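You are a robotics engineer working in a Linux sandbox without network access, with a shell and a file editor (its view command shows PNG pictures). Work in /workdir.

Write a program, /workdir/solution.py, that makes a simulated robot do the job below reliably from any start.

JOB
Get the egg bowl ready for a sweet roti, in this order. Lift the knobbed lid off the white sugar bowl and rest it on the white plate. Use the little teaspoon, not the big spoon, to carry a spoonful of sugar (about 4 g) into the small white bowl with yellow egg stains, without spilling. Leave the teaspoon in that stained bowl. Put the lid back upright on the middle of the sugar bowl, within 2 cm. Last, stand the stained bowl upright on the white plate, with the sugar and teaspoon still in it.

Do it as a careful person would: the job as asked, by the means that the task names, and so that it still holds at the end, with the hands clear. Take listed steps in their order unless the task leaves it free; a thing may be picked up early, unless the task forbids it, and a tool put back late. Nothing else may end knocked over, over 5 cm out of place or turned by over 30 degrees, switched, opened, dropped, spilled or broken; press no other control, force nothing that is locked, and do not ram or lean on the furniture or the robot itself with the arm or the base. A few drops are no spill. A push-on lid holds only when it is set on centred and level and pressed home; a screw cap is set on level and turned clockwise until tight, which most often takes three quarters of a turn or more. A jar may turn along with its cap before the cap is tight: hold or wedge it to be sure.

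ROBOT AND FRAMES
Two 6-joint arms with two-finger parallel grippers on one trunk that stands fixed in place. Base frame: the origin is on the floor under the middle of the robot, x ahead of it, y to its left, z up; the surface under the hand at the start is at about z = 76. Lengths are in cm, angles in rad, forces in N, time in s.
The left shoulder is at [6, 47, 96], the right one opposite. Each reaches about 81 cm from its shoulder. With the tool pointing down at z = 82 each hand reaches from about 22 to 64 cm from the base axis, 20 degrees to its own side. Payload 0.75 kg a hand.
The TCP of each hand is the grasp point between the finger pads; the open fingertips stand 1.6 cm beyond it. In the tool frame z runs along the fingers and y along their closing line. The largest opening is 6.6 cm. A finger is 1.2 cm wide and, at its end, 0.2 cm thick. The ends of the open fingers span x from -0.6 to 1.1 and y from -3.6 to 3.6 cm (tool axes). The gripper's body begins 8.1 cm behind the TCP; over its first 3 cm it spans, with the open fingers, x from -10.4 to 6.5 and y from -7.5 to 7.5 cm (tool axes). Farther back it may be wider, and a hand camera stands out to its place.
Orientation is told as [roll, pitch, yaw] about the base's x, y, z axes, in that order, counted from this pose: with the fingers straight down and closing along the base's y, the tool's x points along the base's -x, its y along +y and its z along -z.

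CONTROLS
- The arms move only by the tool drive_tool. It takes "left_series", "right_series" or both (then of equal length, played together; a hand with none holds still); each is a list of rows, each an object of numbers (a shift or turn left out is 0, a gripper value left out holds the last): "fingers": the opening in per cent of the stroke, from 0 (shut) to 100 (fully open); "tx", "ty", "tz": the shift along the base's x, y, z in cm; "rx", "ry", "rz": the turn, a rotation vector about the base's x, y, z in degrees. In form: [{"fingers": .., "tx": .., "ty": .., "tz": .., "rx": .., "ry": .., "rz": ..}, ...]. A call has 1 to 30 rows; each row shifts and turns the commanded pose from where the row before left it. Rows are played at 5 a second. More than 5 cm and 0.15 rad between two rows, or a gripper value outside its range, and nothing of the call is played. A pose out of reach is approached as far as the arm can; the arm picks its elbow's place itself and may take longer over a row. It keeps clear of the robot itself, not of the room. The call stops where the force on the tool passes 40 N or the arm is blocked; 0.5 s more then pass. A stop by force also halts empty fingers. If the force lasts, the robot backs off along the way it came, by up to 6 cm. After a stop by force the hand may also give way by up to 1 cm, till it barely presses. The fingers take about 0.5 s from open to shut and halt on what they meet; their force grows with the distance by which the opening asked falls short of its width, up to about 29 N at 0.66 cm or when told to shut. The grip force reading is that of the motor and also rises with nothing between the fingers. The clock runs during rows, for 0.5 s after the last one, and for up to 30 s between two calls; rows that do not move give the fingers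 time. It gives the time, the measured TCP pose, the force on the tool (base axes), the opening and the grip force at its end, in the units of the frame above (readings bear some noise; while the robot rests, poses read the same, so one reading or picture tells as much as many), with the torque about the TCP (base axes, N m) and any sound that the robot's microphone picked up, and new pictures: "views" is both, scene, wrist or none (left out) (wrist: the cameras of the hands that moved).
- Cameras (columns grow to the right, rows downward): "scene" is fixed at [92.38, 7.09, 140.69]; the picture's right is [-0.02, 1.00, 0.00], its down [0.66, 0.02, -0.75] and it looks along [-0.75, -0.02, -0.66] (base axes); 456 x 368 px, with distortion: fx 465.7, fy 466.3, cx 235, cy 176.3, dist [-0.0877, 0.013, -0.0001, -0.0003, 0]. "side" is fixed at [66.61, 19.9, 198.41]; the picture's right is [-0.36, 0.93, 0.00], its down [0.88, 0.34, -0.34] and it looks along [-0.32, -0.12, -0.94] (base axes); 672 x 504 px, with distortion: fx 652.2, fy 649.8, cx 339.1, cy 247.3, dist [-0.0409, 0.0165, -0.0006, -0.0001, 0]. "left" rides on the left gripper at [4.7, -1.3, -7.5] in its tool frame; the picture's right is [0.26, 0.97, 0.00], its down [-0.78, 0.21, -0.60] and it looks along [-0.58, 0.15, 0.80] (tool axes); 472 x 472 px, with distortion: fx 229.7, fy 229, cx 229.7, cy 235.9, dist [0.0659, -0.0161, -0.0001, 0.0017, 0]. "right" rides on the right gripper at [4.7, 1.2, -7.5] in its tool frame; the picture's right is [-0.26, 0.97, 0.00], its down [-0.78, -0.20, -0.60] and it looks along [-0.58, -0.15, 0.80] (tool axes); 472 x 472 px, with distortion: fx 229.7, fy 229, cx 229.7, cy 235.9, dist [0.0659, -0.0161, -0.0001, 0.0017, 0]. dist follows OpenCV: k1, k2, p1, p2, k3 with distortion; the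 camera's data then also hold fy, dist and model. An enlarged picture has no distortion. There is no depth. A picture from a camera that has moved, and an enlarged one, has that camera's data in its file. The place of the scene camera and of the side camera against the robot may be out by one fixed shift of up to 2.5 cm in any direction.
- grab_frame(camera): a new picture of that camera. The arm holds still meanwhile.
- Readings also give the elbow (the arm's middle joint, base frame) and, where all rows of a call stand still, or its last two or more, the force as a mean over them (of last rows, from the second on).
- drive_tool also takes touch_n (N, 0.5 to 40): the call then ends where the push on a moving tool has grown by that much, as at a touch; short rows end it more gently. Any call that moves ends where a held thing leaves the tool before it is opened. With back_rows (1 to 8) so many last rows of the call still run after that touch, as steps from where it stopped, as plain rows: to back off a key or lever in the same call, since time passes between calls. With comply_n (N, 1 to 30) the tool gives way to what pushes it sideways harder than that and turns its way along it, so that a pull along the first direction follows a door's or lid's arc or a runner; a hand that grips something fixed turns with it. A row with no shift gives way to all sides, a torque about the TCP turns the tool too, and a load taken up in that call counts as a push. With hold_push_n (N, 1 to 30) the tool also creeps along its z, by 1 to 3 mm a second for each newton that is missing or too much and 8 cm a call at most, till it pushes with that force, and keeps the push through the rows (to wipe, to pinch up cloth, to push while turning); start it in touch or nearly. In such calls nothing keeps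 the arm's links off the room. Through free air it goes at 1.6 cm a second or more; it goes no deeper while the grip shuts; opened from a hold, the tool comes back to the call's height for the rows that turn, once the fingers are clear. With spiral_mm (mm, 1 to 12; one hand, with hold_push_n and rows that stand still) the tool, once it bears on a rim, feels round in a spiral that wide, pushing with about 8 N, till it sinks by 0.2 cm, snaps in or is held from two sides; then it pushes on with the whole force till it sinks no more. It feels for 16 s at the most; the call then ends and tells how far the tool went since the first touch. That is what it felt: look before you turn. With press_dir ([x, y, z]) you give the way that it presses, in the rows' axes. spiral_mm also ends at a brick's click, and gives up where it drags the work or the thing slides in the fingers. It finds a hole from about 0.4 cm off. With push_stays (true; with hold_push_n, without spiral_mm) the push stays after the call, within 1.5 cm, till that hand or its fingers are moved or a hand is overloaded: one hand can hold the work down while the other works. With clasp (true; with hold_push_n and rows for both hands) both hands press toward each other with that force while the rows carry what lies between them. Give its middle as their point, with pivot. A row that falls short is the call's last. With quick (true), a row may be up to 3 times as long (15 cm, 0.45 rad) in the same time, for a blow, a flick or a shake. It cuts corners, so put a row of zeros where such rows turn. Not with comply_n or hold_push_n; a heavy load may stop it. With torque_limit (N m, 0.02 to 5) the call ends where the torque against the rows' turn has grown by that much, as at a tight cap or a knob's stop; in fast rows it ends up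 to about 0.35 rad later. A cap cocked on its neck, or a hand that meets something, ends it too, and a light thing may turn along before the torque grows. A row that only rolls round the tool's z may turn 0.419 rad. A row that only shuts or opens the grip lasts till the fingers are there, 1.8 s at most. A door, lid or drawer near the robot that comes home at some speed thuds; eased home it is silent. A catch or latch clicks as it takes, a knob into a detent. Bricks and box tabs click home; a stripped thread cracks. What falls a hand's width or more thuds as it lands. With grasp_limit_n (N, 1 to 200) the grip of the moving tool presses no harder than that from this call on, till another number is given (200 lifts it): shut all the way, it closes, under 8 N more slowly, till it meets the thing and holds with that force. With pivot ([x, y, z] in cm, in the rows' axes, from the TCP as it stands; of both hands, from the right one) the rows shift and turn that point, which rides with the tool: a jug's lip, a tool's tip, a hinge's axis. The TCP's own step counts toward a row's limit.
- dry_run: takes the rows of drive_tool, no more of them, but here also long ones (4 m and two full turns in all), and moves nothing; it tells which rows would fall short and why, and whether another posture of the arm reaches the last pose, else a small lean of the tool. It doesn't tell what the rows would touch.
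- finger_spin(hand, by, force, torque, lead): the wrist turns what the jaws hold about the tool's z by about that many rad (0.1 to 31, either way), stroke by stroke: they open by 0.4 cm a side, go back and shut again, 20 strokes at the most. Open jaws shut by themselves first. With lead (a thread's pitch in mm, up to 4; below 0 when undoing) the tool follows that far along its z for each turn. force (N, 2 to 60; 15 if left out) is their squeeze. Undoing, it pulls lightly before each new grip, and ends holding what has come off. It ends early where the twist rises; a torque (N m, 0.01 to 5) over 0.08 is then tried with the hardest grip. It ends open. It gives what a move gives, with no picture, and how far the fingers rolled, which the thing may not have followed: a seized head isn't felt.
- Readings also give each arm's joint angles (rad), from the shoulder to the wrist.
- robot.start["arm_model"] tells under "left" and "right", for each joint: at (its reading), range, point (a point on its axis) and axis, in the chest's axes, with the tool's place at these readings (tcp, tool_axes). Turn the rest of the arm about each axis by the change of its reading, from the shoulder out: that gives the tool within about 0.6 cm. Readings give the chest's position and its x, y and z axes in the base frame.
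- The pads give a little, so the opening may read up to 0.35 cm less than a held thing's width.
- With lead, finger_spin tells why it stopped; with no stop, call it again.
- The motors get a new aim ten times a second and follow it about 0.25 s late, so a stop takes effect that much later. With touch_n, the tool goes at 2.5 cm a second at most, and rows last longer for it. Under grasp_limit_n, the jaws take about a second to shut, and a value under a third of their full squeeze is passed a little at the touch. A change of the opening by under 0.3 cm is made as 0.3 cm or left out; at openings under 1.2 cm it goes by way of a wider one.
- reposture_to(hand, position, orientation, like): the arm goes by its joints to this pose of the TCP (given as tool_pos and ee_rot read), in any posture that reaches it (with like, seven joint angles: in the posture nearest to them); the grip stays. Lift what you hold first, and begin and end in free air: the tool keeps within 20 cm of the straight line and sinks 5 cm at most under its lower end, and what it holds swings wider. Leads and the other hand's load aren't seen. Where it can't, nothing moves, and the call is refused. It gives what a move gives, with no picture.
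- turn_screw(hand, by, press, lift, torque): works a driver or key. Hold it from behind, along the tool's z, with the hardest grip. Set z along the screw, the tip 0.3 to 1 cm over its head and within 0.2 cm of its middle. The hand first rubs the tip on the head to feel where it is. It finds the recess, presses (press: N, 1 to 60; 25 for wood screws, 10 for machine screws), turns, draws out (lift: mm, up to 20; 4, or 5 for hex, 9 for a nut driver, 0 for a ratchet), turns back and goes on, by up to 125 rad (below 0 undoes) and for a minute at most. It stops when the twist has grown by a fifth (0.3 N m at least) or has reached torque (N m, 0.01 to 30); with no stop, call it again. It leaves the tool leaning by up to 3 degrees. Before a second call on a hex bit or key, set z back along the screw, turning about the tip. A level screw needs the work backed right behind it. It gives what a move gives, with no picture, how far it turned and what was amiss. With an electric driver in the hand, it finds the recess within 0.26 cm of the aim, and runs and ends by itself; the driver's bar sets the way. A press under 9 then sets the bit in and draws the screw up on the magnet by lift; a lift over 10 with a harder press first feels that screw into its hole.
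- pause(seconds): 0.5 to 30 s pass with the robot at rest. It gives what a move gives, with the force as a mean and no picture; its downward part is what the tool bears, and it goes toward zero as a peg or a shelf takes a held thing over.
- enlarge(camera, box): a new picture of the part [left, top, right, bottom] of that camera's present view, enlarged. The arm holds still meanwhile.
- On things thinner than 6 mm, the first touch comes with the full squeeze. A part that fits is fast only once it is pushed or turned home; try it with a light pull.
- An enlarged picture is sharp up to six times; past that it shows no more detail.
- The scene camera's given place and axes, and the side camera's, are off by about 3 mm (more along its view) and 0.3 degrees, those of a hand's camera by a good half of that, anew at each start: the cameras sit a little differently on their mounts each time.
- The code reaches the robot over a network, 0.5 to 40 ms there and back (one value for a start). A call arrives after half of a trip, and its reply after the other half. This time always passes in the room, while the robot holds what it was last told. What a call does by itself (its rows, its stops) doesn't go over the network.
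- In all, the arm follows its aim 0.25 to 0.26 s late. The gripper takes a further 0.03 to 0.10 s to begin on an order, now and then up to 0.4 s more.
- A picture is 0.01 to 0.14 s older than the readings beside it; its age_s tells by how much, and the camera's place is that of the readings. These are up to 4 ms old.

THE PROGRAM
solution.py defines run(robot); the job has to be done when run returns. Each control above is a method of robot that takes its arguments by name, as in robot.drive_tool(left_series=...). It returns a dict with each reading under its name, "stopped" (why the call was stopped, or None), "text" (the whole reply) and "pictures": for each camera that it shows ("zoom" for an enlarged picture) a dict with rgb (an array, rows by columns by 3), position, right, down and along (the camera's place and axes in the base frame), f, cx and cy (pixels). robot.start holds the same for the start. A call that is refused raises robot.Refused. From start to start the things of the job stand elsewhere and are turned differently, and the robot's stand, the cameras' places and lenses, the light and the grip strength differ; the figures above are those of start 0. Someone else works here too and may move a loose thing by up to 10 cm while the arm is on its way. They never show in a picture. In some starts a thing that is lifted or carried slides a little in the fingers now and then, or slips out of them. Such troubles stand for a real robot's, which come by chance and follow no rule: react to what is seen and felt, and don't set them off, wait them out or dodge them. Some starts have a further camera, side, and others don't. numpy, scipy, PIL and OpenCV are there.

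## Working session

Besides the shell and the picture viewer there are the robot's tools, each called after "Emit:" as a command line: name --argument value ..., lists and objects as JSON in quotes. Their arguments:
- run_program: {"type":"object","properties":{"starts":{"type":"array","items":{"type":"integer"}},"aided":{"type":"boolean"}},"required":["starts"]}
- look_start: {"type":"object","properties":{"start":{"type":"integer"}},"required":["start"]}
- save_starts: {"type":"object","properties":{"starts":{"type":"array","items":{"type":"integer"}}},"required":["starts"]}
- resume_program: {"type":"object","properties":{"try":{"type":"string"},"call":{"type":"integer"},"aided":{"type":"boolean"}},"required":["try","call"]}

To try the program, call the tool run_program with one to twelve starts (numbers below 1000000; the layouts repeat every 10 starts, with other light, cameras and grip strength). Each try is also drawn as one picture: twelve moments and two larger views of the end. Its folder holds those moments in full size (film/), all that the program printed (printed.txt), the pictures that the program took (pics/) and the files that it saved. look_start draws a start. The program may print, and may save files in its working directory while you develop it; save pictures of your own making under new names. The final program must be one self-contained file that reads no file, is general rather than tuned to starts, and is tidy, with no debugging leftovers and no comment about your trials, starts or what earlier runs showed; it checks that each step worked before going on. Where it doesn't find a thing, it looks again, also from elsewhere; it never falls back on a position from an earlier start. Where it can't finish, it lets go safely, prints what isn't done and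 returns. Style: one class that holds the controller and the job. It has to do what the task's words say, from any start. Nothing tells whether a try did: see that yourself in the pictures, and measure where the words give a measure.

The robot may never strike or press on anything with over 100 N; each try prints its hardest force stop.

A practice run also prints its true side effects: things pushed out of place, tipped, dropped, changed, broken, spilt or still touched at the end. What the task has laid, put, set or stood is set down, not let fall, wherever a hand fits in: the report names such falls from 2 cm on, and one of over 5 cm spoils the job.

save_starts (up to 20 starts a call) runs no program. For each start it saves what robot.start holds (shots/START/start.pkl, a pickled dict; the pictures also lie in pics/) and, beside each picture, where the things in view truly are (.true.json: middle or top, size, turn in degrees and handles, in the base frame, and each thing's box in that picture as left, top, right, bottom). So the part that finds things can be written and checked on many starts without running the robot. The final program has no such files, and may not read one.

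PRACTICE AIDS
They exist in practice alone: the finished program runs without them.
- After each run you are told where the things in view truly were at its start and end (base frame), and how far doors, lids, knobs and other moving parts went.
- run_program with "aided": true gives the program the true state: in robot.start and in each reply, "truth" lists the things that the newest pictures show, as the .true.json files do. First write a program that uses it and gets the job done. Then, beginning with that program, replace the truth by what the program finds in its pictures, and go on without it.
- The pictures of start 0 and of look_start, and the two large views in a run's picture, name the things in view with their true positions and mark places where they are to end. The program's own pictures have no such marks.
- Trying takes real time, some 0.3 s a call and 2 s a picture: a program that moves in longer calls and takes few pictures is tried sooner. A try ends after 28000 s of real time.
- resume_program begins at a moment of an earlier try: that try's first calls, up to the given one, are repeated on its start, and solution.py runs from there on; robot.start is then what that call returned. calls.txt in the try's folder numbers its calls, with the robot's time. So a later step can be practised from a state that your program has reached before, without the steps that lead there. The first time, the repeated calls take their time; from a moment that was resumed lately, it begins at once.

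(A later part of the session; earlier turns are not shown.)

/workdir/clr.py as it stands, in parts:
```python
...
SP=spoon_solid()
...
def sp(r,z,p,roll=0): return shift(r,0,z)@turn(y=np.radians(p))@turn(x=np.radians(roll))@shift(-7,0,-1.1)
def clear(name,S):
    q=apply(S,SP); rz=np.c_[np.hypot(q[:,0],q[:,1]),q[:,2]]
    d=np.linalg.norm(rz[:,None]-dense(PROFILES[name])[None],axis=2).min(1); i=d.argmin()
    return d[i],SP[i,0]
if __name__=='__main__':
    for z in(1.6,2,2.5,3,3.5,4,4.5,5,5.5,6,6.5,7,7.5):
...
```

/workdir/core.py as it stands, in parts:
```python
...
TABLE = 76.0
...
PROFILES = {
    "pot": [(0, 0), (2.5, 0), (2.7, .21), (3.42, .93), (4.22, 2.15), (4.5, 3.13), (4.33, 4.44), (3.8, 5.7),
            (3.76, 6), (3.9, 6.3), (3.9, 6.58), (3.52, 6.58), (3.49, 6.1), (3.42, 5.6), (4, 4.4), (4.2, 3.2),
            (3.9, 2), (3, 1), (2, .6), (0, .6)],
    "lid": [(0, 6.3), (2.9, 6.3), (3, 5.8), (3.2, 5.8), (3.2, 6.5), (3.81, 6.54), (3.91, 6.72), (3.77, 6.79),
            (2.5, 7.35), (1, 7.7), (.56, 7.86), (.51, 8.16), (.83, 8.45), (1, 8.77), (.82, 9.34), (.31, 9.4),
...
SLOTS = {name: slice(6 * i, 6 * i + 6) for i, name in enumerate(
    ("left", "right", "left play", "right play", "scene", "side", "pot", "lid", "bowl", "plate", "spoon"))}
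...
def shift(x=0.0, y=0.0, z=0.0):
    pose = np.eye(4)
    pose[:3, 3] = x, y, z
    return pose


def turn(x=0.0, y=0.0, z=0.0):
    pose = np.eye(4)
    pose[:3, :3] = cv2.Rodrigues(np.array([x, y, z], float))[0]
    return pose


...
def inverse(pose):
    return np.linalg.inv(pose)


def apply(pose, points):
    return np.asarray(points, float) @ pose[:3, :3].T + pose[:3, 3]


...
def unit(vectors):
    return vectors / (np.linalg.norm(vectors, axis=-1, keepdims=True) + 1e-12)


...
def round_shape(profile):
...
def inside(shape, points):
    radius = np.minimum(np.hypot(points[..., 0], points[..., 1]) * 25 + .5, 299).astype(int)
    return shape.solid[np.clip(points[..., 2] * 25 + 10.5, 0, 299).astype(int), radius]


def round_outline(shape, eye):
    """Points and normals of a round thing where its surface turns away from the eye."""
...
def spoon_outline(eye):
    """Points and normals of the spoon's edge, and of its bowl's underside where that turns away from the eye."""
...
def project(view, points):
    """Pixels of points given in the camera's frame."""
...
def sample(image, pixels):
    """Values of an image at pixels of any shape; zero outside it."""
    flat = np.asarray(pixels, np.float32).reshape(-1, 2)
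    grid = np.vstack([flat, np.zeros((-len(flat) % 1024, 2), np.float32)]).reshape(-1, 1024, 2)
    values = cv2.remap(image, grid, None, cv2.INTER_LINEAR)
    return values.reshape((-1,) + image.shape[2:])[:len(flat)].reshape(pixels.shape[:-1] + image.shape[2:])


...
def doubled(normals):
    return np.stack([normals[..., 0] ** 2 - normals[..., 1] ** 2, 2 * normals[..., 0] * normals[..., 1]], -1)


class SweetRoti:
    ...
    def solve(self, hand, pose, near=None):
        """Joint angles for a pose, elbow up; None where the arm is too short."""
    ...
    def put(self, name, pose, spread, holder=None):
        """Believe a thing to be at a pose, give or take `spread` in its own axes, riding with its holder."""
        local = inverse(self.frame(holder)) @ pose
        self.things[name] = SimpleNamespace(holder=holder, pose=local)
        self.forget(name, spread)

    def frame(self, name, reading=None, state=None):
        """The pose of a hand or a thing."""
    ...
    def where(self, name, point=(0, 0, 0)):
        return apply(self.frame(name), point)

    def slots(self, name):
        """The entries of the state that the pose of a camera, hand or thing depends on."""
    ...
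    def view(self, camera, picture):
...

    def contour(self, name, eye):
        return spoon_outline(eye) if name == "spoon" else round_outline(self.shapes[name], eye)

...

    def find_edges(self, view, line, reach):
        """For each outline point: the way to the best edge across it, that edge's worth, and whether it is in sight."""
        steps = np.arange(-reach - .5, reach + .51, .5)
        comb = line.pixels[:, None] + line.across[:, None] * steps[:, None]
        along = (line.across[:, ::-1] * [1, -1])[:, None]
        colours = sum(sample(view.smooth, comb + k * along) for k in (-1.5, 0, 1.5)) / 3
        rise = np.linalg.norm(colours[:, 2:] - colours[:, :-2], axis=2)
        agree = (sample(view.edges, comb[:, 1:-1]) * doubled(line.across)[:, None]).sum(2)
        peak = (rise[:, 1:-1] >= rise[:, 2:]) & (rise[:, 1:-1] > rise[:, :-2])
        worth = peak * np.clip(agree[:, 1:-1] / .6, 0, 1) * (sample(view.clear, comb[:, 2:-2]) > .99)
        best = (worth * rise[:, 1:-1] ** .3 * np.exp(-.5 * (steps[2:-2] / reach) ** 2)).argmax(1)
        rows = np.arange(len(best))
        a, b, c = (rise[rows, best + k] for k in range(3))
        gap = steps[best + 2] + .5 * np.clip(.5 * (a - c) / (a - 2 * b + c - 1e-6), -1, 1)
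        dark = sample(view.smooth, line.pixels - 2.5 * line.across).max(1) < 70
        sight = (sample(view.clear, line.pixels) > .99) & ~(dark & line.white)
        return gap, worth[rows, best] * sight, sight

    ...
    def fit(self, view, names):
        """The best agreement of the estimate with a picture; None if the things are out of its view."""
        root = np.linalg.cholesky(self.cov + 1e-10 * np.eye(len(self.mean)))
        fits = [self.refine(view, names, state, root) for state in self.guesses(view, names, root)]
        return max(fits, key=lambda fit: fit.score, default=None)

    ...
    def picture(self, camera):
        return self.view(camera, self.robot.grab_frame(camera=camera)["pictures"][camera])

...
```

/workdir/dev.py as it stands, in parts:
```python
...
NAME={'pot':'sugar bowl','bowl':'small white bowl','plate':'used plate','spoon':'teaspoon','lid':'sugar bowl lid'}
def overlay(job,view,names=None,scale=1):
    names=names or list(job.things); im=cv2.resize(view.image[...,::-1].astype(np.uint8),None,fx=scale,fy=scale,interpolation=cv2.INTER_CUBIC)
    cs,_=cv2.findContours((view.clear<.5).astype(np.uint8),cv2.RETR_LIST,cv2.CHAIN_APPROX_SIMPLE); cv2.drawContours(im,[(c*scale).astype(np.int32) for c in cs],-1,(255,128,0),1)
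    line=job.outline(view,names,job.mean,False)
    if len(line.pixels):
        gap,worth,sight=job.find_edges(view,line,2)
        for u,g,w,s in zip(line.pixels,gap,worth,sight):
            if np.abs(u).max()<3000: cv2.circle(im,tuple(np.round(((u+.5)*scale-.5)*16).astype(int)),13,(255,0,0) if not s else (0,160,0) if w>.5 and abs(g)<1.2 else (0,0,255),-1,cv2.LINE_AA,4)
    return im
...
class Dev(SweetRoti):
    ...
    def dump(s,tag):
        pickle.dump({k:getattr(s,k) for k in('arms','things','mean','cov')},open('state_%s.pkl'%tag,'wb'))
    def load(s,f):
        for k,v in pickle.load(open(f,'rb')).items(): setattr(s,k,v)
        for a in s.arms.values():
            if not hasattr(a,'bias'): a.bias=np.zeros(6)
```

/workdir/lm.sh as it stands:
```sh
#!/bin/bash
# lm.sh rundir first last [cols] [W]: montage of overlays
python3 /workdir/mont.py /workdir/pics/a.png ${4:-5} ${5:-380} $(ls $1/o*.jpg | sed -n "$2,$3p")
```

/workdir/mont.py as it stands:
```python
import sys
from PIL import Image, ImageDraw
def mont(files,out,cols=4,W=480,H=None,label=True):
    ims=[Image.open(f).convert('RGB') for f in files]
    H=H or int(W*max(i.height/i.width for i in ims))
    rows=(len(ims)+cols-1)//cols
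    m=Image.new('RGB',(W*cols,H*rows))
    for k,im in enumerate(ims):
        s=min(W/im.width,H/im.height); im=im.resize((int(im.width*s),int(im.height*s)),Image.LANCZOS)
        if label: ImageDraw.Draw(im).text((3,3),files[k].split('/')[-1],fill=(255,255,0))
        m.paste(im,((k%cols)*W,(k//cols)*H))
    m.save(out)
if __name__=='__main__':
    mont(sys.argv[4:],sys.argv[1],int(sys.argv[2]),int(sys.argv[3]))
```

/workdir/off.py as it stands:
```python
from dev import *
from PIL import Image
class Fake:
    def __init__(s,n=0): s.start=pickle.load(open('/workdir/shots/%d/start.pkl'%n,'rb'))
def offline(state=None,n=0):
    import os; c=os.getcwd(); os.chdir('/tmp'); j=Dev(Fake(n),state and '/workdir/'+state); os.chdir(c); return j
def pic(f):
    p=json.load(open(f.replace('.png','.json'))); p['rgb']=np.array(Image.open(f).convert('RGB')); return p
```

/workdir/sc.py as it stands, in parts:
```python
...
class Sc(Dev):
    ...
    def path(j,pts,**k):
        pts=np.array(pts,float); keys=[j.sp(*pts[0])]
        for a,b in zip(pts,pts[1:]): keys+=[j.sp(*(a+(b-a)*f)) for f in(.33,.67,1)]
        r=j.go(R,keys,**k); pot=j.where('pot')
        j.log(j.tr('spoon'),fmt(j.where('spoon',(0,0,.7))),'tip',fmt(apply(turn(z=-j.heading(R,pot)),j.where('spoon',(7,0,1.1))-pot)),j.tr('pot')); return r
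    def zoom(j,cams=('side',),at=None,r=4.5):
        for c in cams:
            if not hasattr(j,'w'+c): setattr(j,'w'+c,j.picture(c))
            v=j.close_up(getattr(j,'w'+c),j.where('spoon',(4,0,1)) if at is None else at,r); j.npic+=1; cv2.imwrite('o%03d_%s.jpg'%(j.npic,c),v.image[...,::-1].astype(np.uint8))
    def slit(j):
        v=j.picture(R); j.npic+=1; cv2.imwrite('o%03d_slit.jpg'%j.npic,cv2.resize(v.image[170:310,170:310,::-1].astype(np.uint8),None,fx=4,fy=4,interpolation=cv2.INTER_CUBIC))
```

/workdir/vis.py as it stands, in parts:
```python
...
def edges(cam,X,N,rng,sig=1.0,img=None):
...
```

Emit:
resume_program --try "005_start6" --call 55 --aided true

```text
start 6: the program ran to its end; ended at 139 s after 36 calls; force stops 0; side effects: teaspoon is still touched; picture: runs/012_start6/film.png
truly, at the start (base frame, cm): sugar bowl lid middle [43.0, -15.0, 83.6], turned 90.0 degrees; used plate middle [41.3, 22.6, 77.0], turned 150.0 degrees; teaspoon middle [32.3, -0.3, 76.7], turned 86.0 degrees; sugar bowl middle [43.0, -15.0, 79.2], turned 90.0 degrees; small white bowl middle [49.0, -1.9, 79.1], turned 90.0 degrees; eggshell chip middle [52.0, 6.6, 76.2], turned 90.0 degrees; steel spoon middle [55.4, -8.8, 76.7], turned 27.0 degrees
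truly, at the end (base frame, cm): sugar bowl lid middle [41.9, 22.2, 78.4], turned 114.0 degrees; used plate middle [41.3, 22.6, 77.0], turned 150.0 degrees; teaspoon middle [40.4, -16.9, 85.6], turned 41.0 degrees; sugar bowl middle [43.0, -14.9, 79.2], turned 90.0 degrees; small white bowl middle [49.0, -1.9, 79.1], turned 90.0 degrees; steel spoon middle [55.4, -8.8, 76.7], turned 27.0 degrees; big-blistered roti middle [62.3, -33.2, 80.4]; eggshell chip middle [52.0, 6.6, 76.2], turned 90.0 degrees; dough ball middle [39.5, 49.1, 78.1]; dough ball middle [39.2, 57.6, 78.1]; dough ball middle [47.9, 49.5, 78.1]; dough tray middle [43.5, 58.0, 76.9], turned 92.0 degrees; square steel pan middle [66.0, 7.4, 81.0], turned 56.0 degrees; fried dough scrap middle [76.6, -18.1, 79.8], turned 90.0 degrees; dough ball middle [47.6, 58.0, 78.1]; dough ball middle [39.0, 66.2, 78.1]
truly, parts that move: gas knob turns from 0 (shut) to 150 (open) degrees: 0 at the start, 0 to 0 on the way, 0 at the end
```

```bash
cd /workdir && cut -c1-150 runs/012_start6/log.txt | sed 's/ dq .*//; s/cpu [0-9.]*//; s/foot_top_z[^}]*//g; s/F \[[^]]*\]//' | tail -28; grep -n enlarge runs/012_start6/calls.txt | tail -8 | tr '\n' ' '; ./lm.sh runs/012_start6 10 15 3 400
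```

```text
 104.2 {'centre': [32.2, -0.3, 76.7], 'yaw': 86.0, 'tilt': 1, '} [32.28,-0.27,76.7]
 106.7 go right [32.0,-3.7,87.7] err [0.08,-0.02,0.23] [-2.0,-5.0,0.0,0.0,1.0,-2.0]  w 0.67 dt 2.5
 106.7 peek 6 right  bowl 0.81/0.39 plate 0.82/0.11 spoon 0.79/0.21 strain 1.4  jump [-0.02,0.04,0.04] [0.0,-0.1,0.1]
 106.7 {'centre': [32.3, -0.3, 87.0], 'yaw': 86.0, 'tilt': 1, '} [32.31,-0.26,86.85]
 111.0 go right [35.7,-21.1,94.3] err [-0.18,-0.2,-0.25] [-0.0,-2.0,10.0,-2.0,-3.0,-2.0]  w 0.67 dt 4.3
 111.0 {'centre': [37.6, -19.5, 91.7], 'yaw': 41.0, 'tilt': 21, '} [37.64,-19.52,91.75] tip [-0.29,-0.02,13.7] {'centre': [43
 111.0 peek 7 right  pot 0.63/0.68 spoon 0.24/0.22 strain 0.2  jump [0.0,-0.01,0.0] [-0.0,-0.0,0.0]
 113.7 go right [37.9,-19.2,91.1] err [-0.07,0.08,0.03] [1.0,-2.0,2.0,3.0,-3.0,3.0]  w 0.67 dt 2.7
 113.7 {'centre': [39.3, -17.7, 88.2], 'yaw': 41.0, 'tilt': 36, '} [39.46,-17.74,88.22] tip [1.51,0.11,8.55] {'centre': [43.0
 113.7 peek 8 scene  pot 0.72/0.93 bowl 0.79/0.33 spoon 0.59/1.00 strain 1.6  [-0.02,-0.45,-1.67]
 113.7 [39.43,-17.74,88.2] 35.02478931074784
 113.7 peek 9 side  pot 0.66/0.94 spoon 0.56/0.87 strain 1.4  [-0.41,0.42,-2.03]
 113.7 [39.43,-17.73,88.19] 35.182510221259975
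 113.7 DUMP
 119.2 go right [39.3,-18.1,88.6] err [-0.08,-0.14,-0.01] [-1.0,-5.0,9.0,-1.0,-4.0,0.0]  w 0.67 dt 5.5
 119.2 {'centre': [39.9, -17.6, 85.2], 'yaw': 40.0, 'tilt': 55, '} [39.95,-17.6,85.09] tip [0.35,-0.06,3.59] {'centre': [43.0
 128.7 go right [37.9,-19.3,85.5] err [0.03,0.01,-0.11] [1.0,4.0,-3.0,-7.0,2.0,8.0]  w 0.67 dt 9.5
 128.7 {'centre': [39.9, -17.5, 83.1], 'yaw': 40.0, 'tilt': 21, '} [39.97,-17.55,83.02] tip [2.72,-0.04,4.86] {'centre': [43.
 131.1 go right [37.9,-19.3,86.6] err [-0.04,0.14,-0.05] [1.0,3.0,-2.0,6.0,-0.0,-2.0]  w 0.67 dt 2.4
 131.1 {'centre': [39.7, -17.5, 84.0], 'yaw': 41.0, 'tilt': 28, '} [39.74,-17.52,83.88] tip [2.26,0.15,4.95] {'centre': [43.0
 133.1 go right [38.3,-19.0,87.2] err [-0.02,0.04,-0.0] [1.0,1.0,-1.0,-1.0,1.0,1.0]  w 0.67 dt 2.0
 133.1 {'centre': [39.9, -17.4, 84.5], 'yaw': 41.0, 'tilt': 32, '} [39.93,-17.49,84.37] tip [2.2,0.04,4.99] {'centre': [43.0,
 135.1 go right [38.6,-18.7,87.8] err [0.03,0.1,-0.08] [1.0,5.0,-5.0,0.0,2.0,1.0]  w 0.67 dt 2.0
 135.1 {'centre': [40.1, -17.2, 84.8], 'yaw': 41.0, 'tilt': 36, '} [40.17,-17.27,84.71] tip [2.28,0.06,4.9] {'centre': [43.0,
 137.1 go right [39.0,-18.4,88.3] err [-0.05,0.04,0.01] [1.0,0.0,-1.0,0.0,2.0,0.0]  w 0.67 dt 2.0
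 137.1 {'centre': [40.2, -17.1, 85.3], 'yaw': 41.0, 'tilt': 40, '} [40.3,-17.14,85.21] tip [2.18,0.07,5.01] {'centre': [43.0,
 139.3 go right [39.4,-18.0,88.8] err [-0.09,0.05,-0.13] [1.0,1.0,4.0,2.0,-4.0,0.0]  w 0.67 dt 2.2
 139.3 {'centre': [40.4, -16.9, 85.6], 'yaw': 41.0, 'tilt': 44, '} [40.49,-16.93,85.45] tip [2.16,0.11,4.87] {'centre': [43.0
74:74 113.8 s enlarge 76:76 114.2 s enlarge 81:81 128.8 s enlarge 83:83 131.2 s enlarge 85:85 133.2 s enlarge 87:87 135.1 s enlarge 89:89 137.1 s enlarge 91:91 139.3 s enlarge 
```

View /workdir/pics/a.png

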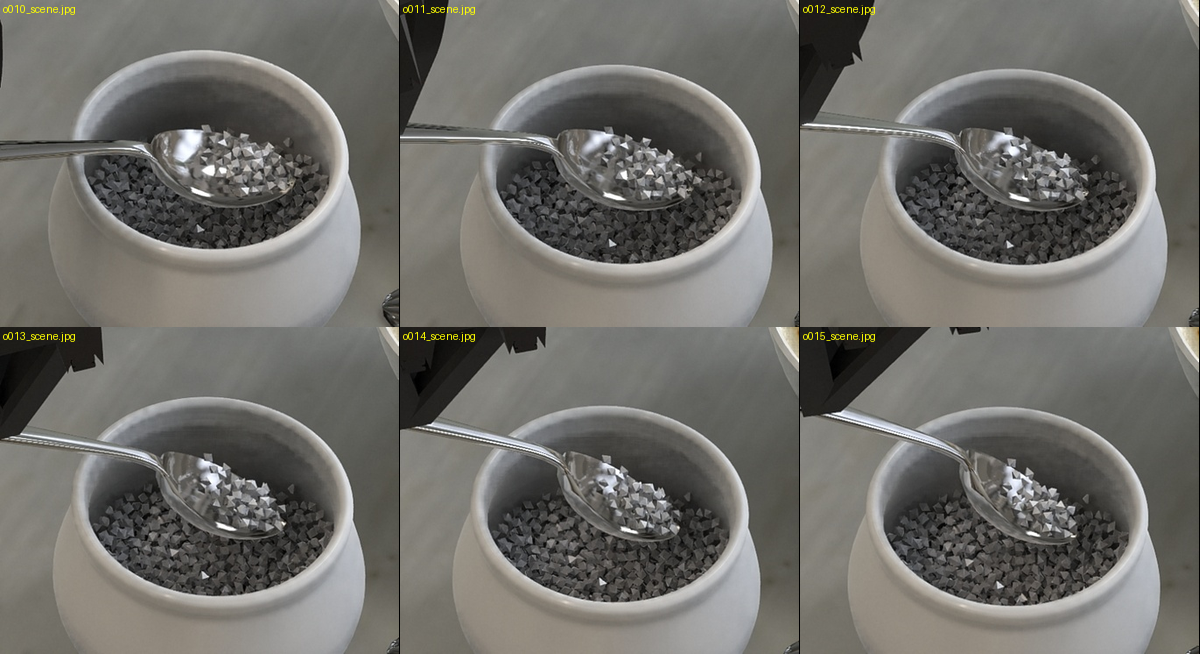

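```bash
cd /workdir && cat > trial.py <<'EOF'
from sc import *
def trial(robot,path,speed=1.2):
    j=Sc(robot,'/workdir/runs/012_start6/state_spoon.pkl'); L='left'
    j.path([(1.6,6,45),path[0]],speed=1.5,within=.2)
    j.path(path[1:]+[(2.7,5,21),(2.3,6.3,10),(2.3,7.5,0),(2.3,8.3,0)],speed=speed,free=False); j.zoom(('scene','side'),r=3.2); j.slit()
    j.dump('scoop')
EOF
cat > solution.py <<'EOF'
import sys; sys.path.insert(0,'/workdir')
from trial import *
def run(robot): trial(robot,[(.5,3.6,55),(.8,1.5,55),(2.2,1.4,48),(3.0,2.1,41),(3.2,3,34),(3.1,4,27)])
EOF
```

```text
(no output)
```

Emit:
resume_program --try "012_start6" --call 76 --aided true

```text
start 6: the program ran to its end; ended at 134 s after 9 calls; force stops 0; side effects: spilled 4 ml or g; teaspoon is still touched; something was spilt; picture: runs/013_start6/film.png
truly, at the start (base frame, cm): sugar bowl lid middle [43.0, -15.0, 83.6], turned 90.0 degrees; used plate middle [41.3, 22.6, 77.0], turned 150.0 degrees; teaspoon middle [32.3, -0.3, 76.7], turned 86.0 degrees; sugar bowl middle [43.0, -15.0, 79.2], turned 90.0 degrees; small white bowl middle [49.0, -1.9, 79.1], turned 90.0 degrees; eggshell chip middle [52.0, 6.6, 76.2], turned 90.0 degrees; steel spoon middle [55.4, -8.8, 76.7], turned 27.0 degrees
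truly, at the end (base frame, cm): sugar bowl lid middle [41.9, 22.2, 78.4], turned 114.0 degrees; used plate middle [41.3, 22.6, 77.0], turned 150.0 degrees; teaspoon middle [39.3, -17.8, 84.1], turned 40.0 degrees; sugar bowl middle [43.0, -14.9, 79.2], turned 90.0 degrees; small white bowl middle [49.0, -1.9, 79.1], turned 90.0 degrees; steel spoon middle [55.4, -8.8, 76.7], turned 27.0 degrees; big-blistered roti middle [62.3, -33.2, 80.4]; dough ball middle [39.5, 49.1, 78.1]; eggshell chip middle [52.0, 6.6, 76.2], turned 90.0 degrees; dough ball middle [39.2, 57.6, 78.1]; gas knob middle [29.3, -49.3, 66.0], turned to 0.0 degrees (shut 0.0, open 150.0); dough ball middle [47.9, 49.5, 78.1]; dough tray middle [43.5, 58.0, 76.9], turned 92.0 degrees; dough ball middle [47.6, 58.0, 78.1]; dough ball middle [39.0, 66.2, 78.1]; fried dough scrap middle [76.6, -18.1, 79.8], turned 90.0 degrees
truly, parts that move: gas knob turns from 0 (shut) to 150 (open) degrees: 0 at the start, 0 to 0 on the way, 0 at the end
```

```bash
cd /workdir && cat > solution.py <<'EOF'
import sys; sys.path.insert(0,'/workdir')
from trial import *
def run(robot): trial(robot,[(-.1,3.6,59),(.5,1.2,60),(1.9,1.1,51),(2.9,1.8,42),(3.3,2.6,35),(3.2,3.6,28)])
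EOF
python - <<'EOF'
from clr import *
for w in [(-.1,3.6,59),(.5,1.2,60),(1.9,1.1,51),(2.9,1.8,42),(3.3,2.6,35),(3.2,3.6,28)]: print(w,np.round(clear('pot',sp(*w)),2).tolist(),end='; ')
EOF
```

```text
(-0.1, 3.6, 59) [0.71, 3.2]; (0.5, 1.2, 60) [0.6, 7.0]; (1.9, 1.1, 51) [0.44, 7.0]; (2.9, 1.8, 42) [0.4, -1.0]; (3.3, 2.6, 35) [0.32, -1.0]; (3.2, 3.6, 28) [0.3, -0.4]; 
```

Emit:
resume_program --try "012_start6" --call 76 --aided true

```text
start 6: the program ran to its end; ended at 136 s after 9 calls; force stops 0; side effects: spilled 5 ml or g; teaspoon is still touched; something was spilt; picture: runs/014_start6/film.png
truly, at the start (base frame, cm): sugar bowl lid middle [43.0, -15.0, 83.6], turned 90.0 degrees; used plate middle [41.3, 22.6, 77.0], turned 150.0 degrees; teaspoon middle [32.3, -0.3, 76.7], turned 86.0 degrees; sugar bowl middle [43.0, -15.0, 79.2], turned 90.0 degrees; small white bowl middle [49.0, -1.9, 79.1], turned 90.0 degrees; eggshell chip middle [52.0, 6.6, 76.2], turned 90.0 degrees; steel spoon middle [55.4, -8.8, 76.7], turned 27.0 degrees
truly, at the end (base frame, cm): sugar bowl lid middle [41.9, 22.2, 78.4], turned 114.0 degrees; used plate middle [41.3, 22.6, 77.0], turned 150.0 degrees; teaspoon middle [39.3, -17.8, 84.1], turned 41.0 degrees; sugar bowl middle [43.0, -14.9, 79.2], turned 90.0 degrees; small white bowl middle [49.0, -1.9, 79.1], turned 90.0 degrees; steel spoon middle [55.4, -8.8, 76.7], turned 27.0 degrees; big-blistered roti middle [62.3, -33.2, 80.4]; dough ball middle [39.5, 49.1, 78.1]; eggshell chip middle [52.0, 6.6, 76.2], turned 90.0 degrees; dough ball middle [39.2, 57.6, 78.1]; gas knob middle [29.3, -49.3, 66.0], turned to 0.0 degrees (shut 0.0, open 150.0); dough ball middle [47.9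, 49.5, 78.1]; dough tray middle [43.5, 58.0, 76.9], turned 92.0 degrees; dough ball middle [47.6, 58.0, 78.1]; dough ball middle [39.0, 66.2, 78.1]; fried dough scrap middle [76.6, -18.1, 79.8], turned 90.0 degrees
truly, parts that move: gas knob turns from 0 (shut) to 150 (open) degrees: 0 at the start, 0 to 0 on the way, 0 at the end
```

```bash
cd /workdir && python mont.py pics/a.png 3 400 runs/013_start6/o00[123]*.jpg runs/014_start6/o00[123]*.jpg; tail -1 runs/014_start6/log.txt | cut -c1-150
```

```text
 135.8 {'centre': [39.3, -17.9, 84.1], 'yaw': 41.0, 'tilt': 2, 'foot_top_z': [83.3, 84.9]} [39.29,-17.93,83.86] tip [2.29,0.16,8.23] {'centre': [43.0,
```

View /workdir/pics/a.png

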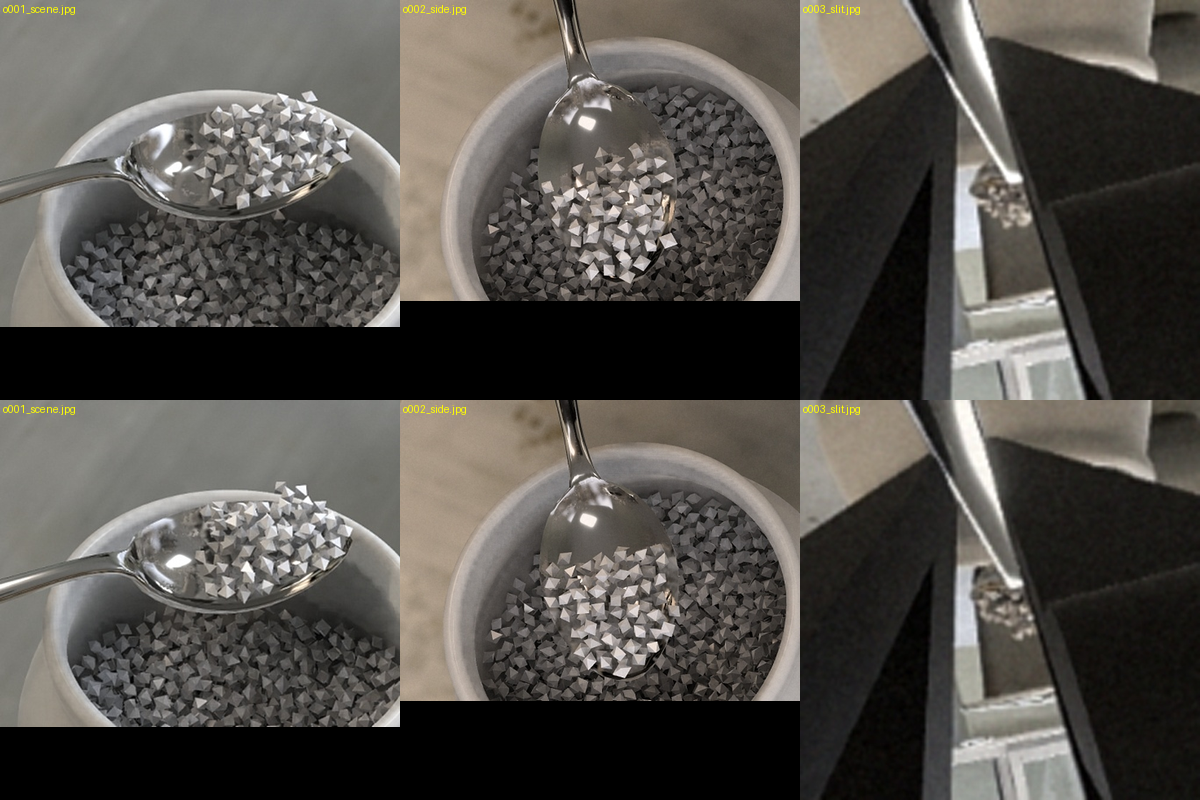

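```bash
cd /workdir
python - <<'EOF'
s=open('core.py').read()
a=s.index('    def contour('); b=s.index('    def find_edges(')
s=s[:a]+'''    def unhidden(self, points, eye, poses):
        """Which points none of the round things at these poses hides from the eye."""
        rays = points[:, None] + unit(eye - points)[:, None] * np.linspace(.3, 4.4, 60)[:, None] ** 2
        keep = np.ones(len(points), bool)
        for name in poses.keys() & self.shapes.keys():
            keep &= ~inside(self.shapes[name], apply(inverse(poses[name]), rays)).any(1)
        return keep

    def contour(self, name, eye, poses):
        """Points and normals, in its own frame, of what the eye sees of a thing's outline."""
        own = apply(inverse(poses[name]), eye)
        points, normals = spoon_outline(own) if name == "spoon" else round_outline(self.shapes[name], own)
        keep = self.unhidden(apply(poses[name], points), eye, poses)
        return points[keep], normals[keep]

    def outline(self, view, names, state):
        """The unhidden outlines of things in a view, and how they move with the state."""
        eye = self.eye(view, state)
        poses = {name: self.frame(name, view.reading, state) for name in self.things}
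        parts = []
        for index, name in enumerate(names):
            seen = inverse(eye) @ poses[name]
            points, normals = self.contour(name, eye[:3, 3], poses)
            ahead = apply(seen, points)[:, 2] > 2
            points, normals = points[ahead], normals[ahead]
            moves = np.zeros((len(points), 3, len(state)))
            for i in self.slots(name) | self.slots(view.camera):
                tried = state.copy()
                tried[i] += 1e-4
                moved = inverse(self.eye(view, tried)) @ self.frame(name, view.reading, tried)
                moves[:, :, i] = apply((moved - seen) / 1e-4, points)
            parts.append((apply(seen, points), normals @ seen[:3, :3].T, moves, np.full(len(points), index)))
        points, normals, moves, owner = (np.concatenate(part) for part in zip(*parts))
        pixels = project(view, points)
        lens = np.stack([(project(view, points + 1e-3 * axis) - pixels) / 1e-3 for axis in np.eye(3)], -1)
        across = unit(np.einsum("nij,nj->ni", lens, normals))
        return SimpleNamespace(points=points, moves=moves, owner=owner, pixels=pixels, across=across,
                               slope=np.einsum("ni,nij,njk->nk", across, lens, moves),
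                               white=np.array([name != "spoon" for name in names])[owner])

'''+s[b:]
s+='''
    # ------------------------------------------------------------------ search

    def riders(self, name):
        """A thing and what rests on it."""
        return [name] + [other for other, thing in self.things.items() if thing.holder == name]

    def scan(self, view, name, base, middle, reach):
        """The places within `reach` of a middle where a thing, posed there as `base`, best explains the edges."""
        eye = self.eye(view)
        back, size = inverse(eye), np.array(view.clear.shape[::-1])
        yaws = np.arange(0, 2 * np.pi, np.pi / 36) if name == "spoon" else [0.0]
        turns = np.array([turn(z=yaw)[:3, :3] for yaw in yaws])
        steps = np.linspace(-2, 2, 15)[1:] - 1 / 7
        offsets = np.stack(np.meshgrid(steps, steps), -1).reshape(-1, 2).astype(np.float32)
        rest = {other: self.things[other].pose for other in self.riders(name)[1:] if other in self.shapes}
        cells = np.arange(-4 * np.ceil(reach / 4 - .5), reach + 2, 4)
        found = []
        for cell in (middle + [x, y, 0] for x in cells for y in cells if np.hypot(x, y) < reach + 2):
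            centre = apply(back, cell)
            if centre[2] < 3 or (np.abs(project(view, centre) - size / 2) > .6 * size).any():
                continue
            poses = {name: base, **{other: base @ pose for other, pose in rest.items()}}
            source = apply(base, (0, 0, 100)) if name == "spoon" else eye[:3, 3] - cell
            lines = [(poses[part], *self.contour(part, source, poses)) for part in poses]
            points = np.vstack([apply(pose, points) for pose, points, _ in lines])
            along = np.cross(np.vstack([normals @ pose[:3, :3].T for pose, _, normals in lines]), unit(points - source))
            some = slice(None, None, len(points) // 50 + 1)
            points, along = points[some] @ turns.transpose(0, 2, 1) + cell, along[some] @ turns.transpose(0, 2, 1)
            pixels = project(view, apply(back, points))
            ways = [(project(view, apply(back, points + .01 * way)) - pixels) * 100 for way in (*np.eye(3)[:2], along)]
            moved = pixels.astype(np.float32) + np.tensordot(offsets, np.array(ways[:2], np.float32), 1)
            score = -np.einsum("oypk,ypk->oy", sample(view.wide_edges, moved), doubled(unit(ways[2]))) / points.shape[1]
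            best, yaw = np.unravel_index(score.argmax(), score.shape)
            found.append((score[best, yaw], shift(*cell + [*offsets[best], 0]) @ turn(z=yaws[yaw]) @ base))
        places = []
        for score, pose in sorted(found, key=lambda item: -item[0]):
            if all(np.abs(pose - other).max() > .8 for _, other in places):
                places.append((score, pose))
        return places

    def colouring(self, view, name):
        """The share of a round thing's visible surface that has its colour: yellow inside the bowl, else white."""
        eye, poses = self.eye(view)[:3, 3], {other: self.frame(other, view.reading) for other in self.things}
        section = self.shapes[name].section
        if name == "bowl":
            section = section[(section[:, 3] > 0) & (section[:, 1] < 5)]
        elif name == "pot":
            section = section[:section[:, 1].argmax()]
        angles = np.linspace(0, 2 * np.pi, 24, endpoint=False)[:, None]
        points = np.stack(np.broadcast_arrays(section[:, 0] * np.cos(angles), section[:, 0] * np.sin(angles),
                                              section[:, 1]), -1).reshape(-1, 3)
        points = apply(poses[name], points)
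        pixels = self.pixels(view, points[self.unhidden(points, eye, poses)])
        colours = sample(view.smooth, pixels[sample(view.clear, pixels) > .99]) if len(pixels) else []
        if len(colours) < 10:
            return 0.0
        red, green, blue = colours.T
        tint = np.ptp(colours, axis=1) / (colours.max(1) + 1)
        if name == "bowl":
            return float(np.mean((tint > .2) & (green > blue) & (red > .9 * green)))
        return float(np.mean((tint < .22) & (colours.max(1) > 70)))
'''
s=s.replace('''    flat = np.asarray(pixels, np.float32).reshape(-1, 2)
    grid = np.vstack([flat, np.zeros((-len(flat) % 1024, 2), np.float32)]).reshape(-1, 1024, 2)''','''    flat = np.asarray(pixels, np.float32).reshape(-1, 2)
    grid = np.vstack([flat, np.zeros((1024 - len(flat) % 1024, 2), np.float32)]).reshape(-1, 1024, 2)''')
open('core.py','w').write(s)
s=open('dev.py').read().replace("job.outline(view,names,job.mean,False)","job.outline(view,names,job.mean)"); open('dev.py','w').write(s)
EOF
cat > t1.py <<'EOF'
from off import *
import copy,glob
cv2.setNumThreads(1)
def truths(n):
    T={}
    for f in glob.glob(f'/workdir/shots/{n}/pics/*.true.json'):
        t=json.load(open(f)); t=t if isinstance(t,list) else t.get('things',t)
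        for x in t: T[x['name']]=x
    return T
if __name__=='__main__':
  cam=sys.argv[1]
  for n in range(20):
    j=offline(None,n); T=truths(n); v=j.view(cam,j.robot.start['pictures'][cam]); out='%2d'%n; t0=time.time()
    for name in('bowl','pot','plate'):
        j.things={}; j.put(name,np.eye(4),[.5,.5,0,0,0,0])
        if name=='pot': j.put('lid',np.eye(4),[.05,.05,.02,0,0,0],'pot')
        P=j.scan(v,name,np.eye(4),np.array([40,5,TABLE]),42); res=[]
        for sc,p in P[:6]:
            j.put(name,p,[.5,.5,0,0,0,0]); f=j.fit(v,j.riders(name))
            if not f: continue
            m=j.mean; j.mean=f.state; col=j.colouring(v,name); e=np.linalg.norm(j.where(name)[:2]-T[NAME[name]]['centre'][:2]); j.mean=m
            res.append((sc,sum(f.match[k]*f.points[k] for k in f.match)/max(1,sum(f.points.values())),f.sight[name],col,e))
        t=[r for r in res if r[4]<5]; fl=[r for r in res if r[4]>=5]
        g=lambda r:'%.2f m%.2f s%.1f c%.2f'%r[:4]
        out+=' | '+(g(t[0])+' e%.1f'%t[0][4] if t else '-'*26)+' x '+(g(max(fl,key=lambda r:r[1]*(r[3]>.4))) if fl else '')
    print(out,'%.0fs'%(time.time()-t0),flush=True)
EOF
OMP_NUM_THREADS=1 OPENBLAS_NUM_THREADS=1 python t1.py scene
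```

```text
 0 | 0.72 m0.93 s1.0 c1.00 e2.2 x 0.51 m0.37 s1.0 c0.11 | 0.74 m0.79 s1.0 c1.00 e2.9 x 0.35 m0.38 s1.0 c1.00 | 0.77 m0.94 s1.0 c0.85 e1.8 x 0.52 m0.33 s1.0 c0.94 3s
 1 | 0.62 m0.91 s1.0 c0.78 e1.8 x 0.48 m0.43 s1.0 c0.90 | 0.56 m0.68 s1.0 c1.00 e2.5 x 0.35 m0.39 s0.3 c0.42 | 0.89 m0.99 s1.0 c0.87 e0.9 x 0.48 m0.37 s1.0 c0.62 3s
 2 | 0.65 m0.94 s1.0 c0.99 e1.6 x 0.49 m0.37 s1.0 c0.00 | 0.73 m0.80 s1.0 c1.00 e1.9 x 0.39 m0.39 s1.0 c0.96 | 0.77 m0.97 s1.0 c0.89 e1.9 x 0.50 m0.38 s1.0 c0.55 3s
 3 | 0.59 m0.78 s0.8 c0.95 e1.6 x 0.46 m0.43 s1.0 c0.12 | 0.62 m0.76 s1.0 c1.00 e1.8 x 0.40 m0.45 s1.0 c1.00 | 0.89 m0.99 s1.0 c0.88 e1.2 x 0.49 m0.40 s0.9 c0.93 3s
 4 | 0.78 m0.91 s1.0 c0.99 e1.4 x 0.44 m0.50 s0.2 c0.98 | 0.64 m0.84 s1.0 c1.00 e1.4 x 0.38 m0.49 s1.0 c0.70 | 0.88 m0.97 s1.0 c0.89 e2.0 x 0.43 m0.44 s1.0 c0.54 3s
 5 | 0.68 m0.89 s1.0 c0.97 e1.5 x 0.40 m0.50 s0.3 c0.98 | 0.55 m0.78 s1.0 c1.00 e1.5 x 0.31 m0.38 s1.0 c1.00 | 0.89 m0.95 s1.0 c0.91 e2.5 x 0.43 m0.42 s1.0 c1.00 3s
 6 | 0.65 m0.93 s1.0 c1.00 e1.8 x 0.46 m0.35 s1.0 c0.21 | 0.66 m0.77 s1.0 c1.00 e1.5 x 0.31 m0.46 s0.8 c0.47 | 0.85 m0.90 s1.0 c0.89 e2.4 x 0.40 m0.38 s1.0 c0.54 3s
 7 | 0.69 m0.69 s1.0 c1.00 e1.0 x 0.53 m0.45 s1.0 c0.12 | 0.68 m0.79 s1.0 c1.00 e1.1 x 0.42 m0.45 s1.0 c0.66 | 0.94 m0.97 s1.0 c0.87 e2.0 x 0.42 m0.32 s1.0 c1.00 3s
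 8 | 0.67 m0.88 s1.0 c0.99 e2.7 x 0.51 m0.45 s1.0 c0.11 | 0.57 m0.53 s1.0 c1.00 e3.5 x 0.38 m0.43 s1.0 c1.00 | 0.68 m0.99 s1.0 c0.88 e1.8 x 0.38 m0.35 s1.0 c0.53 3s
 9 | 0.65 m0.87 s1.0 c0.94 e2.2 x 0.45 m0.37 s1.0 c0.06 | 0.61 m0.59 s1.0 c1.00 e3.0 x 0.37 m0.37 s1.0 c1.00 | 0.76 m0.95 s1.0 c0.91 e1.7 x 0.50 m0.36 s1.0 c0.98 3s
10 | 0.73 m0.99 s1.0 c0.97 e1.1 x 0.59 m0.44 s1.0 c0.05 | 0.73 m0.87 s1.0 c1.00 e1.2 x 0.45 m0.48 s1.0 c1.00 | 0.86 m0.95 s1.0 c0.90 e1.3 x 0.43 m0.39 s1.0 c0.56 3s
11 | 0.39 m0.46 s0.9 c0.88 e4.2 x 0.45 m0.43 s0.3 c0.00 | 0.35 m0.68 s1.0 c0.92 e0.9 x 0.57 m0.65 s1.0 c0.94 | 0.53 m0.78 s1.0 c0.87 e4.8 x 0.50 m0.78 s1.0 c0.87 3s
12 | 0.71 m0.85 s1.0 c0.98 e1.4 x 0.53 m0.44 s1.0 c0.07 | 0.73 m0.81 s1.0 c1.00 e1.5 x 0.49 m0.47 s1.0 c1.00 | 0.92 m0.95 s1.0 c0.89 e1.3 x 0.40 m0.34 s1.0 c0.99 3s
13 | 0.79 m0.99 s1.0 c1.00 e1.4 x 0.57 m0.43 s1.0 c0.16 | 0.73 m0.87 s1.0 c1.00 e1.7 x 0.35 m0.39 s1.0 c0.61 | 0.87 m0.98 s1.0 c0.87 e1.6 x 0.45 m0.35 s1.0 c0.99 3s
14 | 0.65 m0.91 s1.0 c0.98 e1.7 x 0.47 m0.38 s1.0 c0.17 | 0.60 m0.77 s1.0 c1.00 e1.9 x 0.30 m0.36 s0.9 c0.62 | 0.85 m0.96 s1.0 c0.89 e2.8 x 0.36 m0.58 s0.7 c0.43 3s
15 | 0.64 m0.91 s1.0 c0.99 e1.7 x 0.50 m0.40 s1.0 c0.19 | 0.59 m0.81 s1.0 c1.00 e1.7 x 0.30 m0.44 s1.0 c1.00 | 0.86 m0.96 s1.0 c0.89 e2.7 x 0.51 m0.38 s1.0 c0.52 3s
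16 | 0.68 m0.86 s1.0 c0.95 e1.6 x 0.37 m0.65 s1.0 c0.98 | 0.56 m0.69 s1.0 c1.00 e1.8 x 0.41 m0.45 s1.0 c1.00 | 0.78 m0.98 s1.0 c0.91 e0.9 x 0.48 m0.42 s1.0 c0.97 3s
17 | 0.69 m0.96 s1.0 c1.00 e1.5 x 0.48 m0.65 s1.0 c0.41 | 0.60 m0.76 s1.0 c1.00 e2.0 x 0.36 m0.46 s1.0 c0.93 | 0.74 m0.99 s1.0 c0.86 e1.2 x 0.41 m0.39 s1.0 c0.78 3s
18 | 0.71 m0.82 s1.0 c0.98 e2.5 x 0.43 m0.58 s0.5 c0.94 | 0.74 m0.83 s1.0 c1.00 e2.9 x 0.43 m0.41 s1.0 c1.00 | 0.83 m0.93 s1.0 c0.88 e2.1 x 0.49 m0.35 s1.0 c0.99 3s
19 | 0.60 m0.86 s1.0 c0.99 e2.3 x 0.54 m0.42 s1.0 c0.13 | 0.56 m0.76 s1.0 c1.00 e2.1 x 0.29 m0.45 s0.8 c0.62 | 0.82 m0.94 s1.0 c0.91 e4.2 x 0.46 m0.89 s1.0 c0.91 3s
```

```bash
cd /workdir && python -c "
import json
for n in (11,8): print(json.load(open(f'shots/{n}/pics/000_scene.json'))['position'])"; python mont.py pics/a.png 2 600 shots/11/pics/000_scene.png shots/8/pics/000_scene.png
```

```text
[66.03, -95.21, 144.19]
[71.32, 49.05, 131.34]
```

View /workdir/pics/a.png

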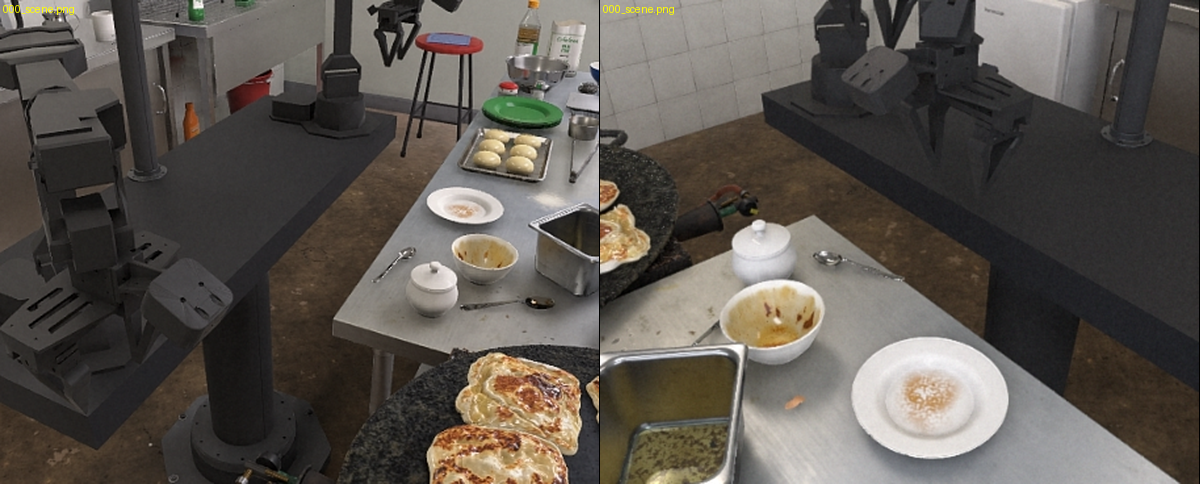

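```bash
cd /workdir && cat > t2.py <<'EOF'
from off import *
def ray(n,px):
    j=offline(None,n); v=j.view('scene',j.robot.start['pictures']['scene']); j.mean[SLOTS['scene']][2]=-1.8; E=j.eye(v)
    p=cv2.undistortPoints(np.array([[px]],float),np.array([[v.focal[0],0,v.centre[0]],[0,v.focal[1],v.centre[1]],[0,0,1]]),v.dist)[0,0]
    return E[:3,3],unit(E[:3,:3]@np.r_[p,1])
def meet(*rs):
    A=sum(np.eye(3)-np.outer(d,d) for o,d in rs); return np.linalg.solve(A,sum((np.eye(3)-np.outer(d,d))@o for o,d in rs))
k=600/456
print(meet(ray(8,((763-600)/k,92/k)),ray(11,(103/k,413/k))))
print(meet(ray(8,((766-600)/k,122/k)),ray(11,(98/k,447/k))))
EOF
python t2.py
python - <<'EOF'
from clr import *
for r in(.4,.8,1.2,1.6):
  for roll in(0,-40):
    best=None
    for z in np.arange(.9,2.2,.05):
        for p in np.arange(32,46,.5):
            S=sp(r,z,p,roll); q=apply(S,SP)
            if not inside(round_shape(PROFILES['bowl']),q).any() and clear('bowl',S)[0]>.03: best=(round(z,2),p); break
        if best: break
    print(r,roll,best,end='; ')
EOF
```

```text
[ 18.7995561  -58.02860575  84.71887846]
[ 17.91791852 -59.13928388  78.22009995]
0.4 0 (np.float64(1.0), np.float64(45.0)); 0.4 -40 (np.float64(1.0), np.float64(44.0)); 0.8 0 (np.float64(1.0), np.float64(45.0)); 0.8 -40 (np.float64(1.0), np.float64(44.0)); 1.2 0 (np.float64(1.0), np.float64(45.0)); 1.2 -40 (np.float64(1.0), np.float64(44.5)); 1.6 0 (np.float64(1.0), np.float64(45.0)); 1.6 -40 (np.float64(1.0), np.float64(44.5)); 
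```

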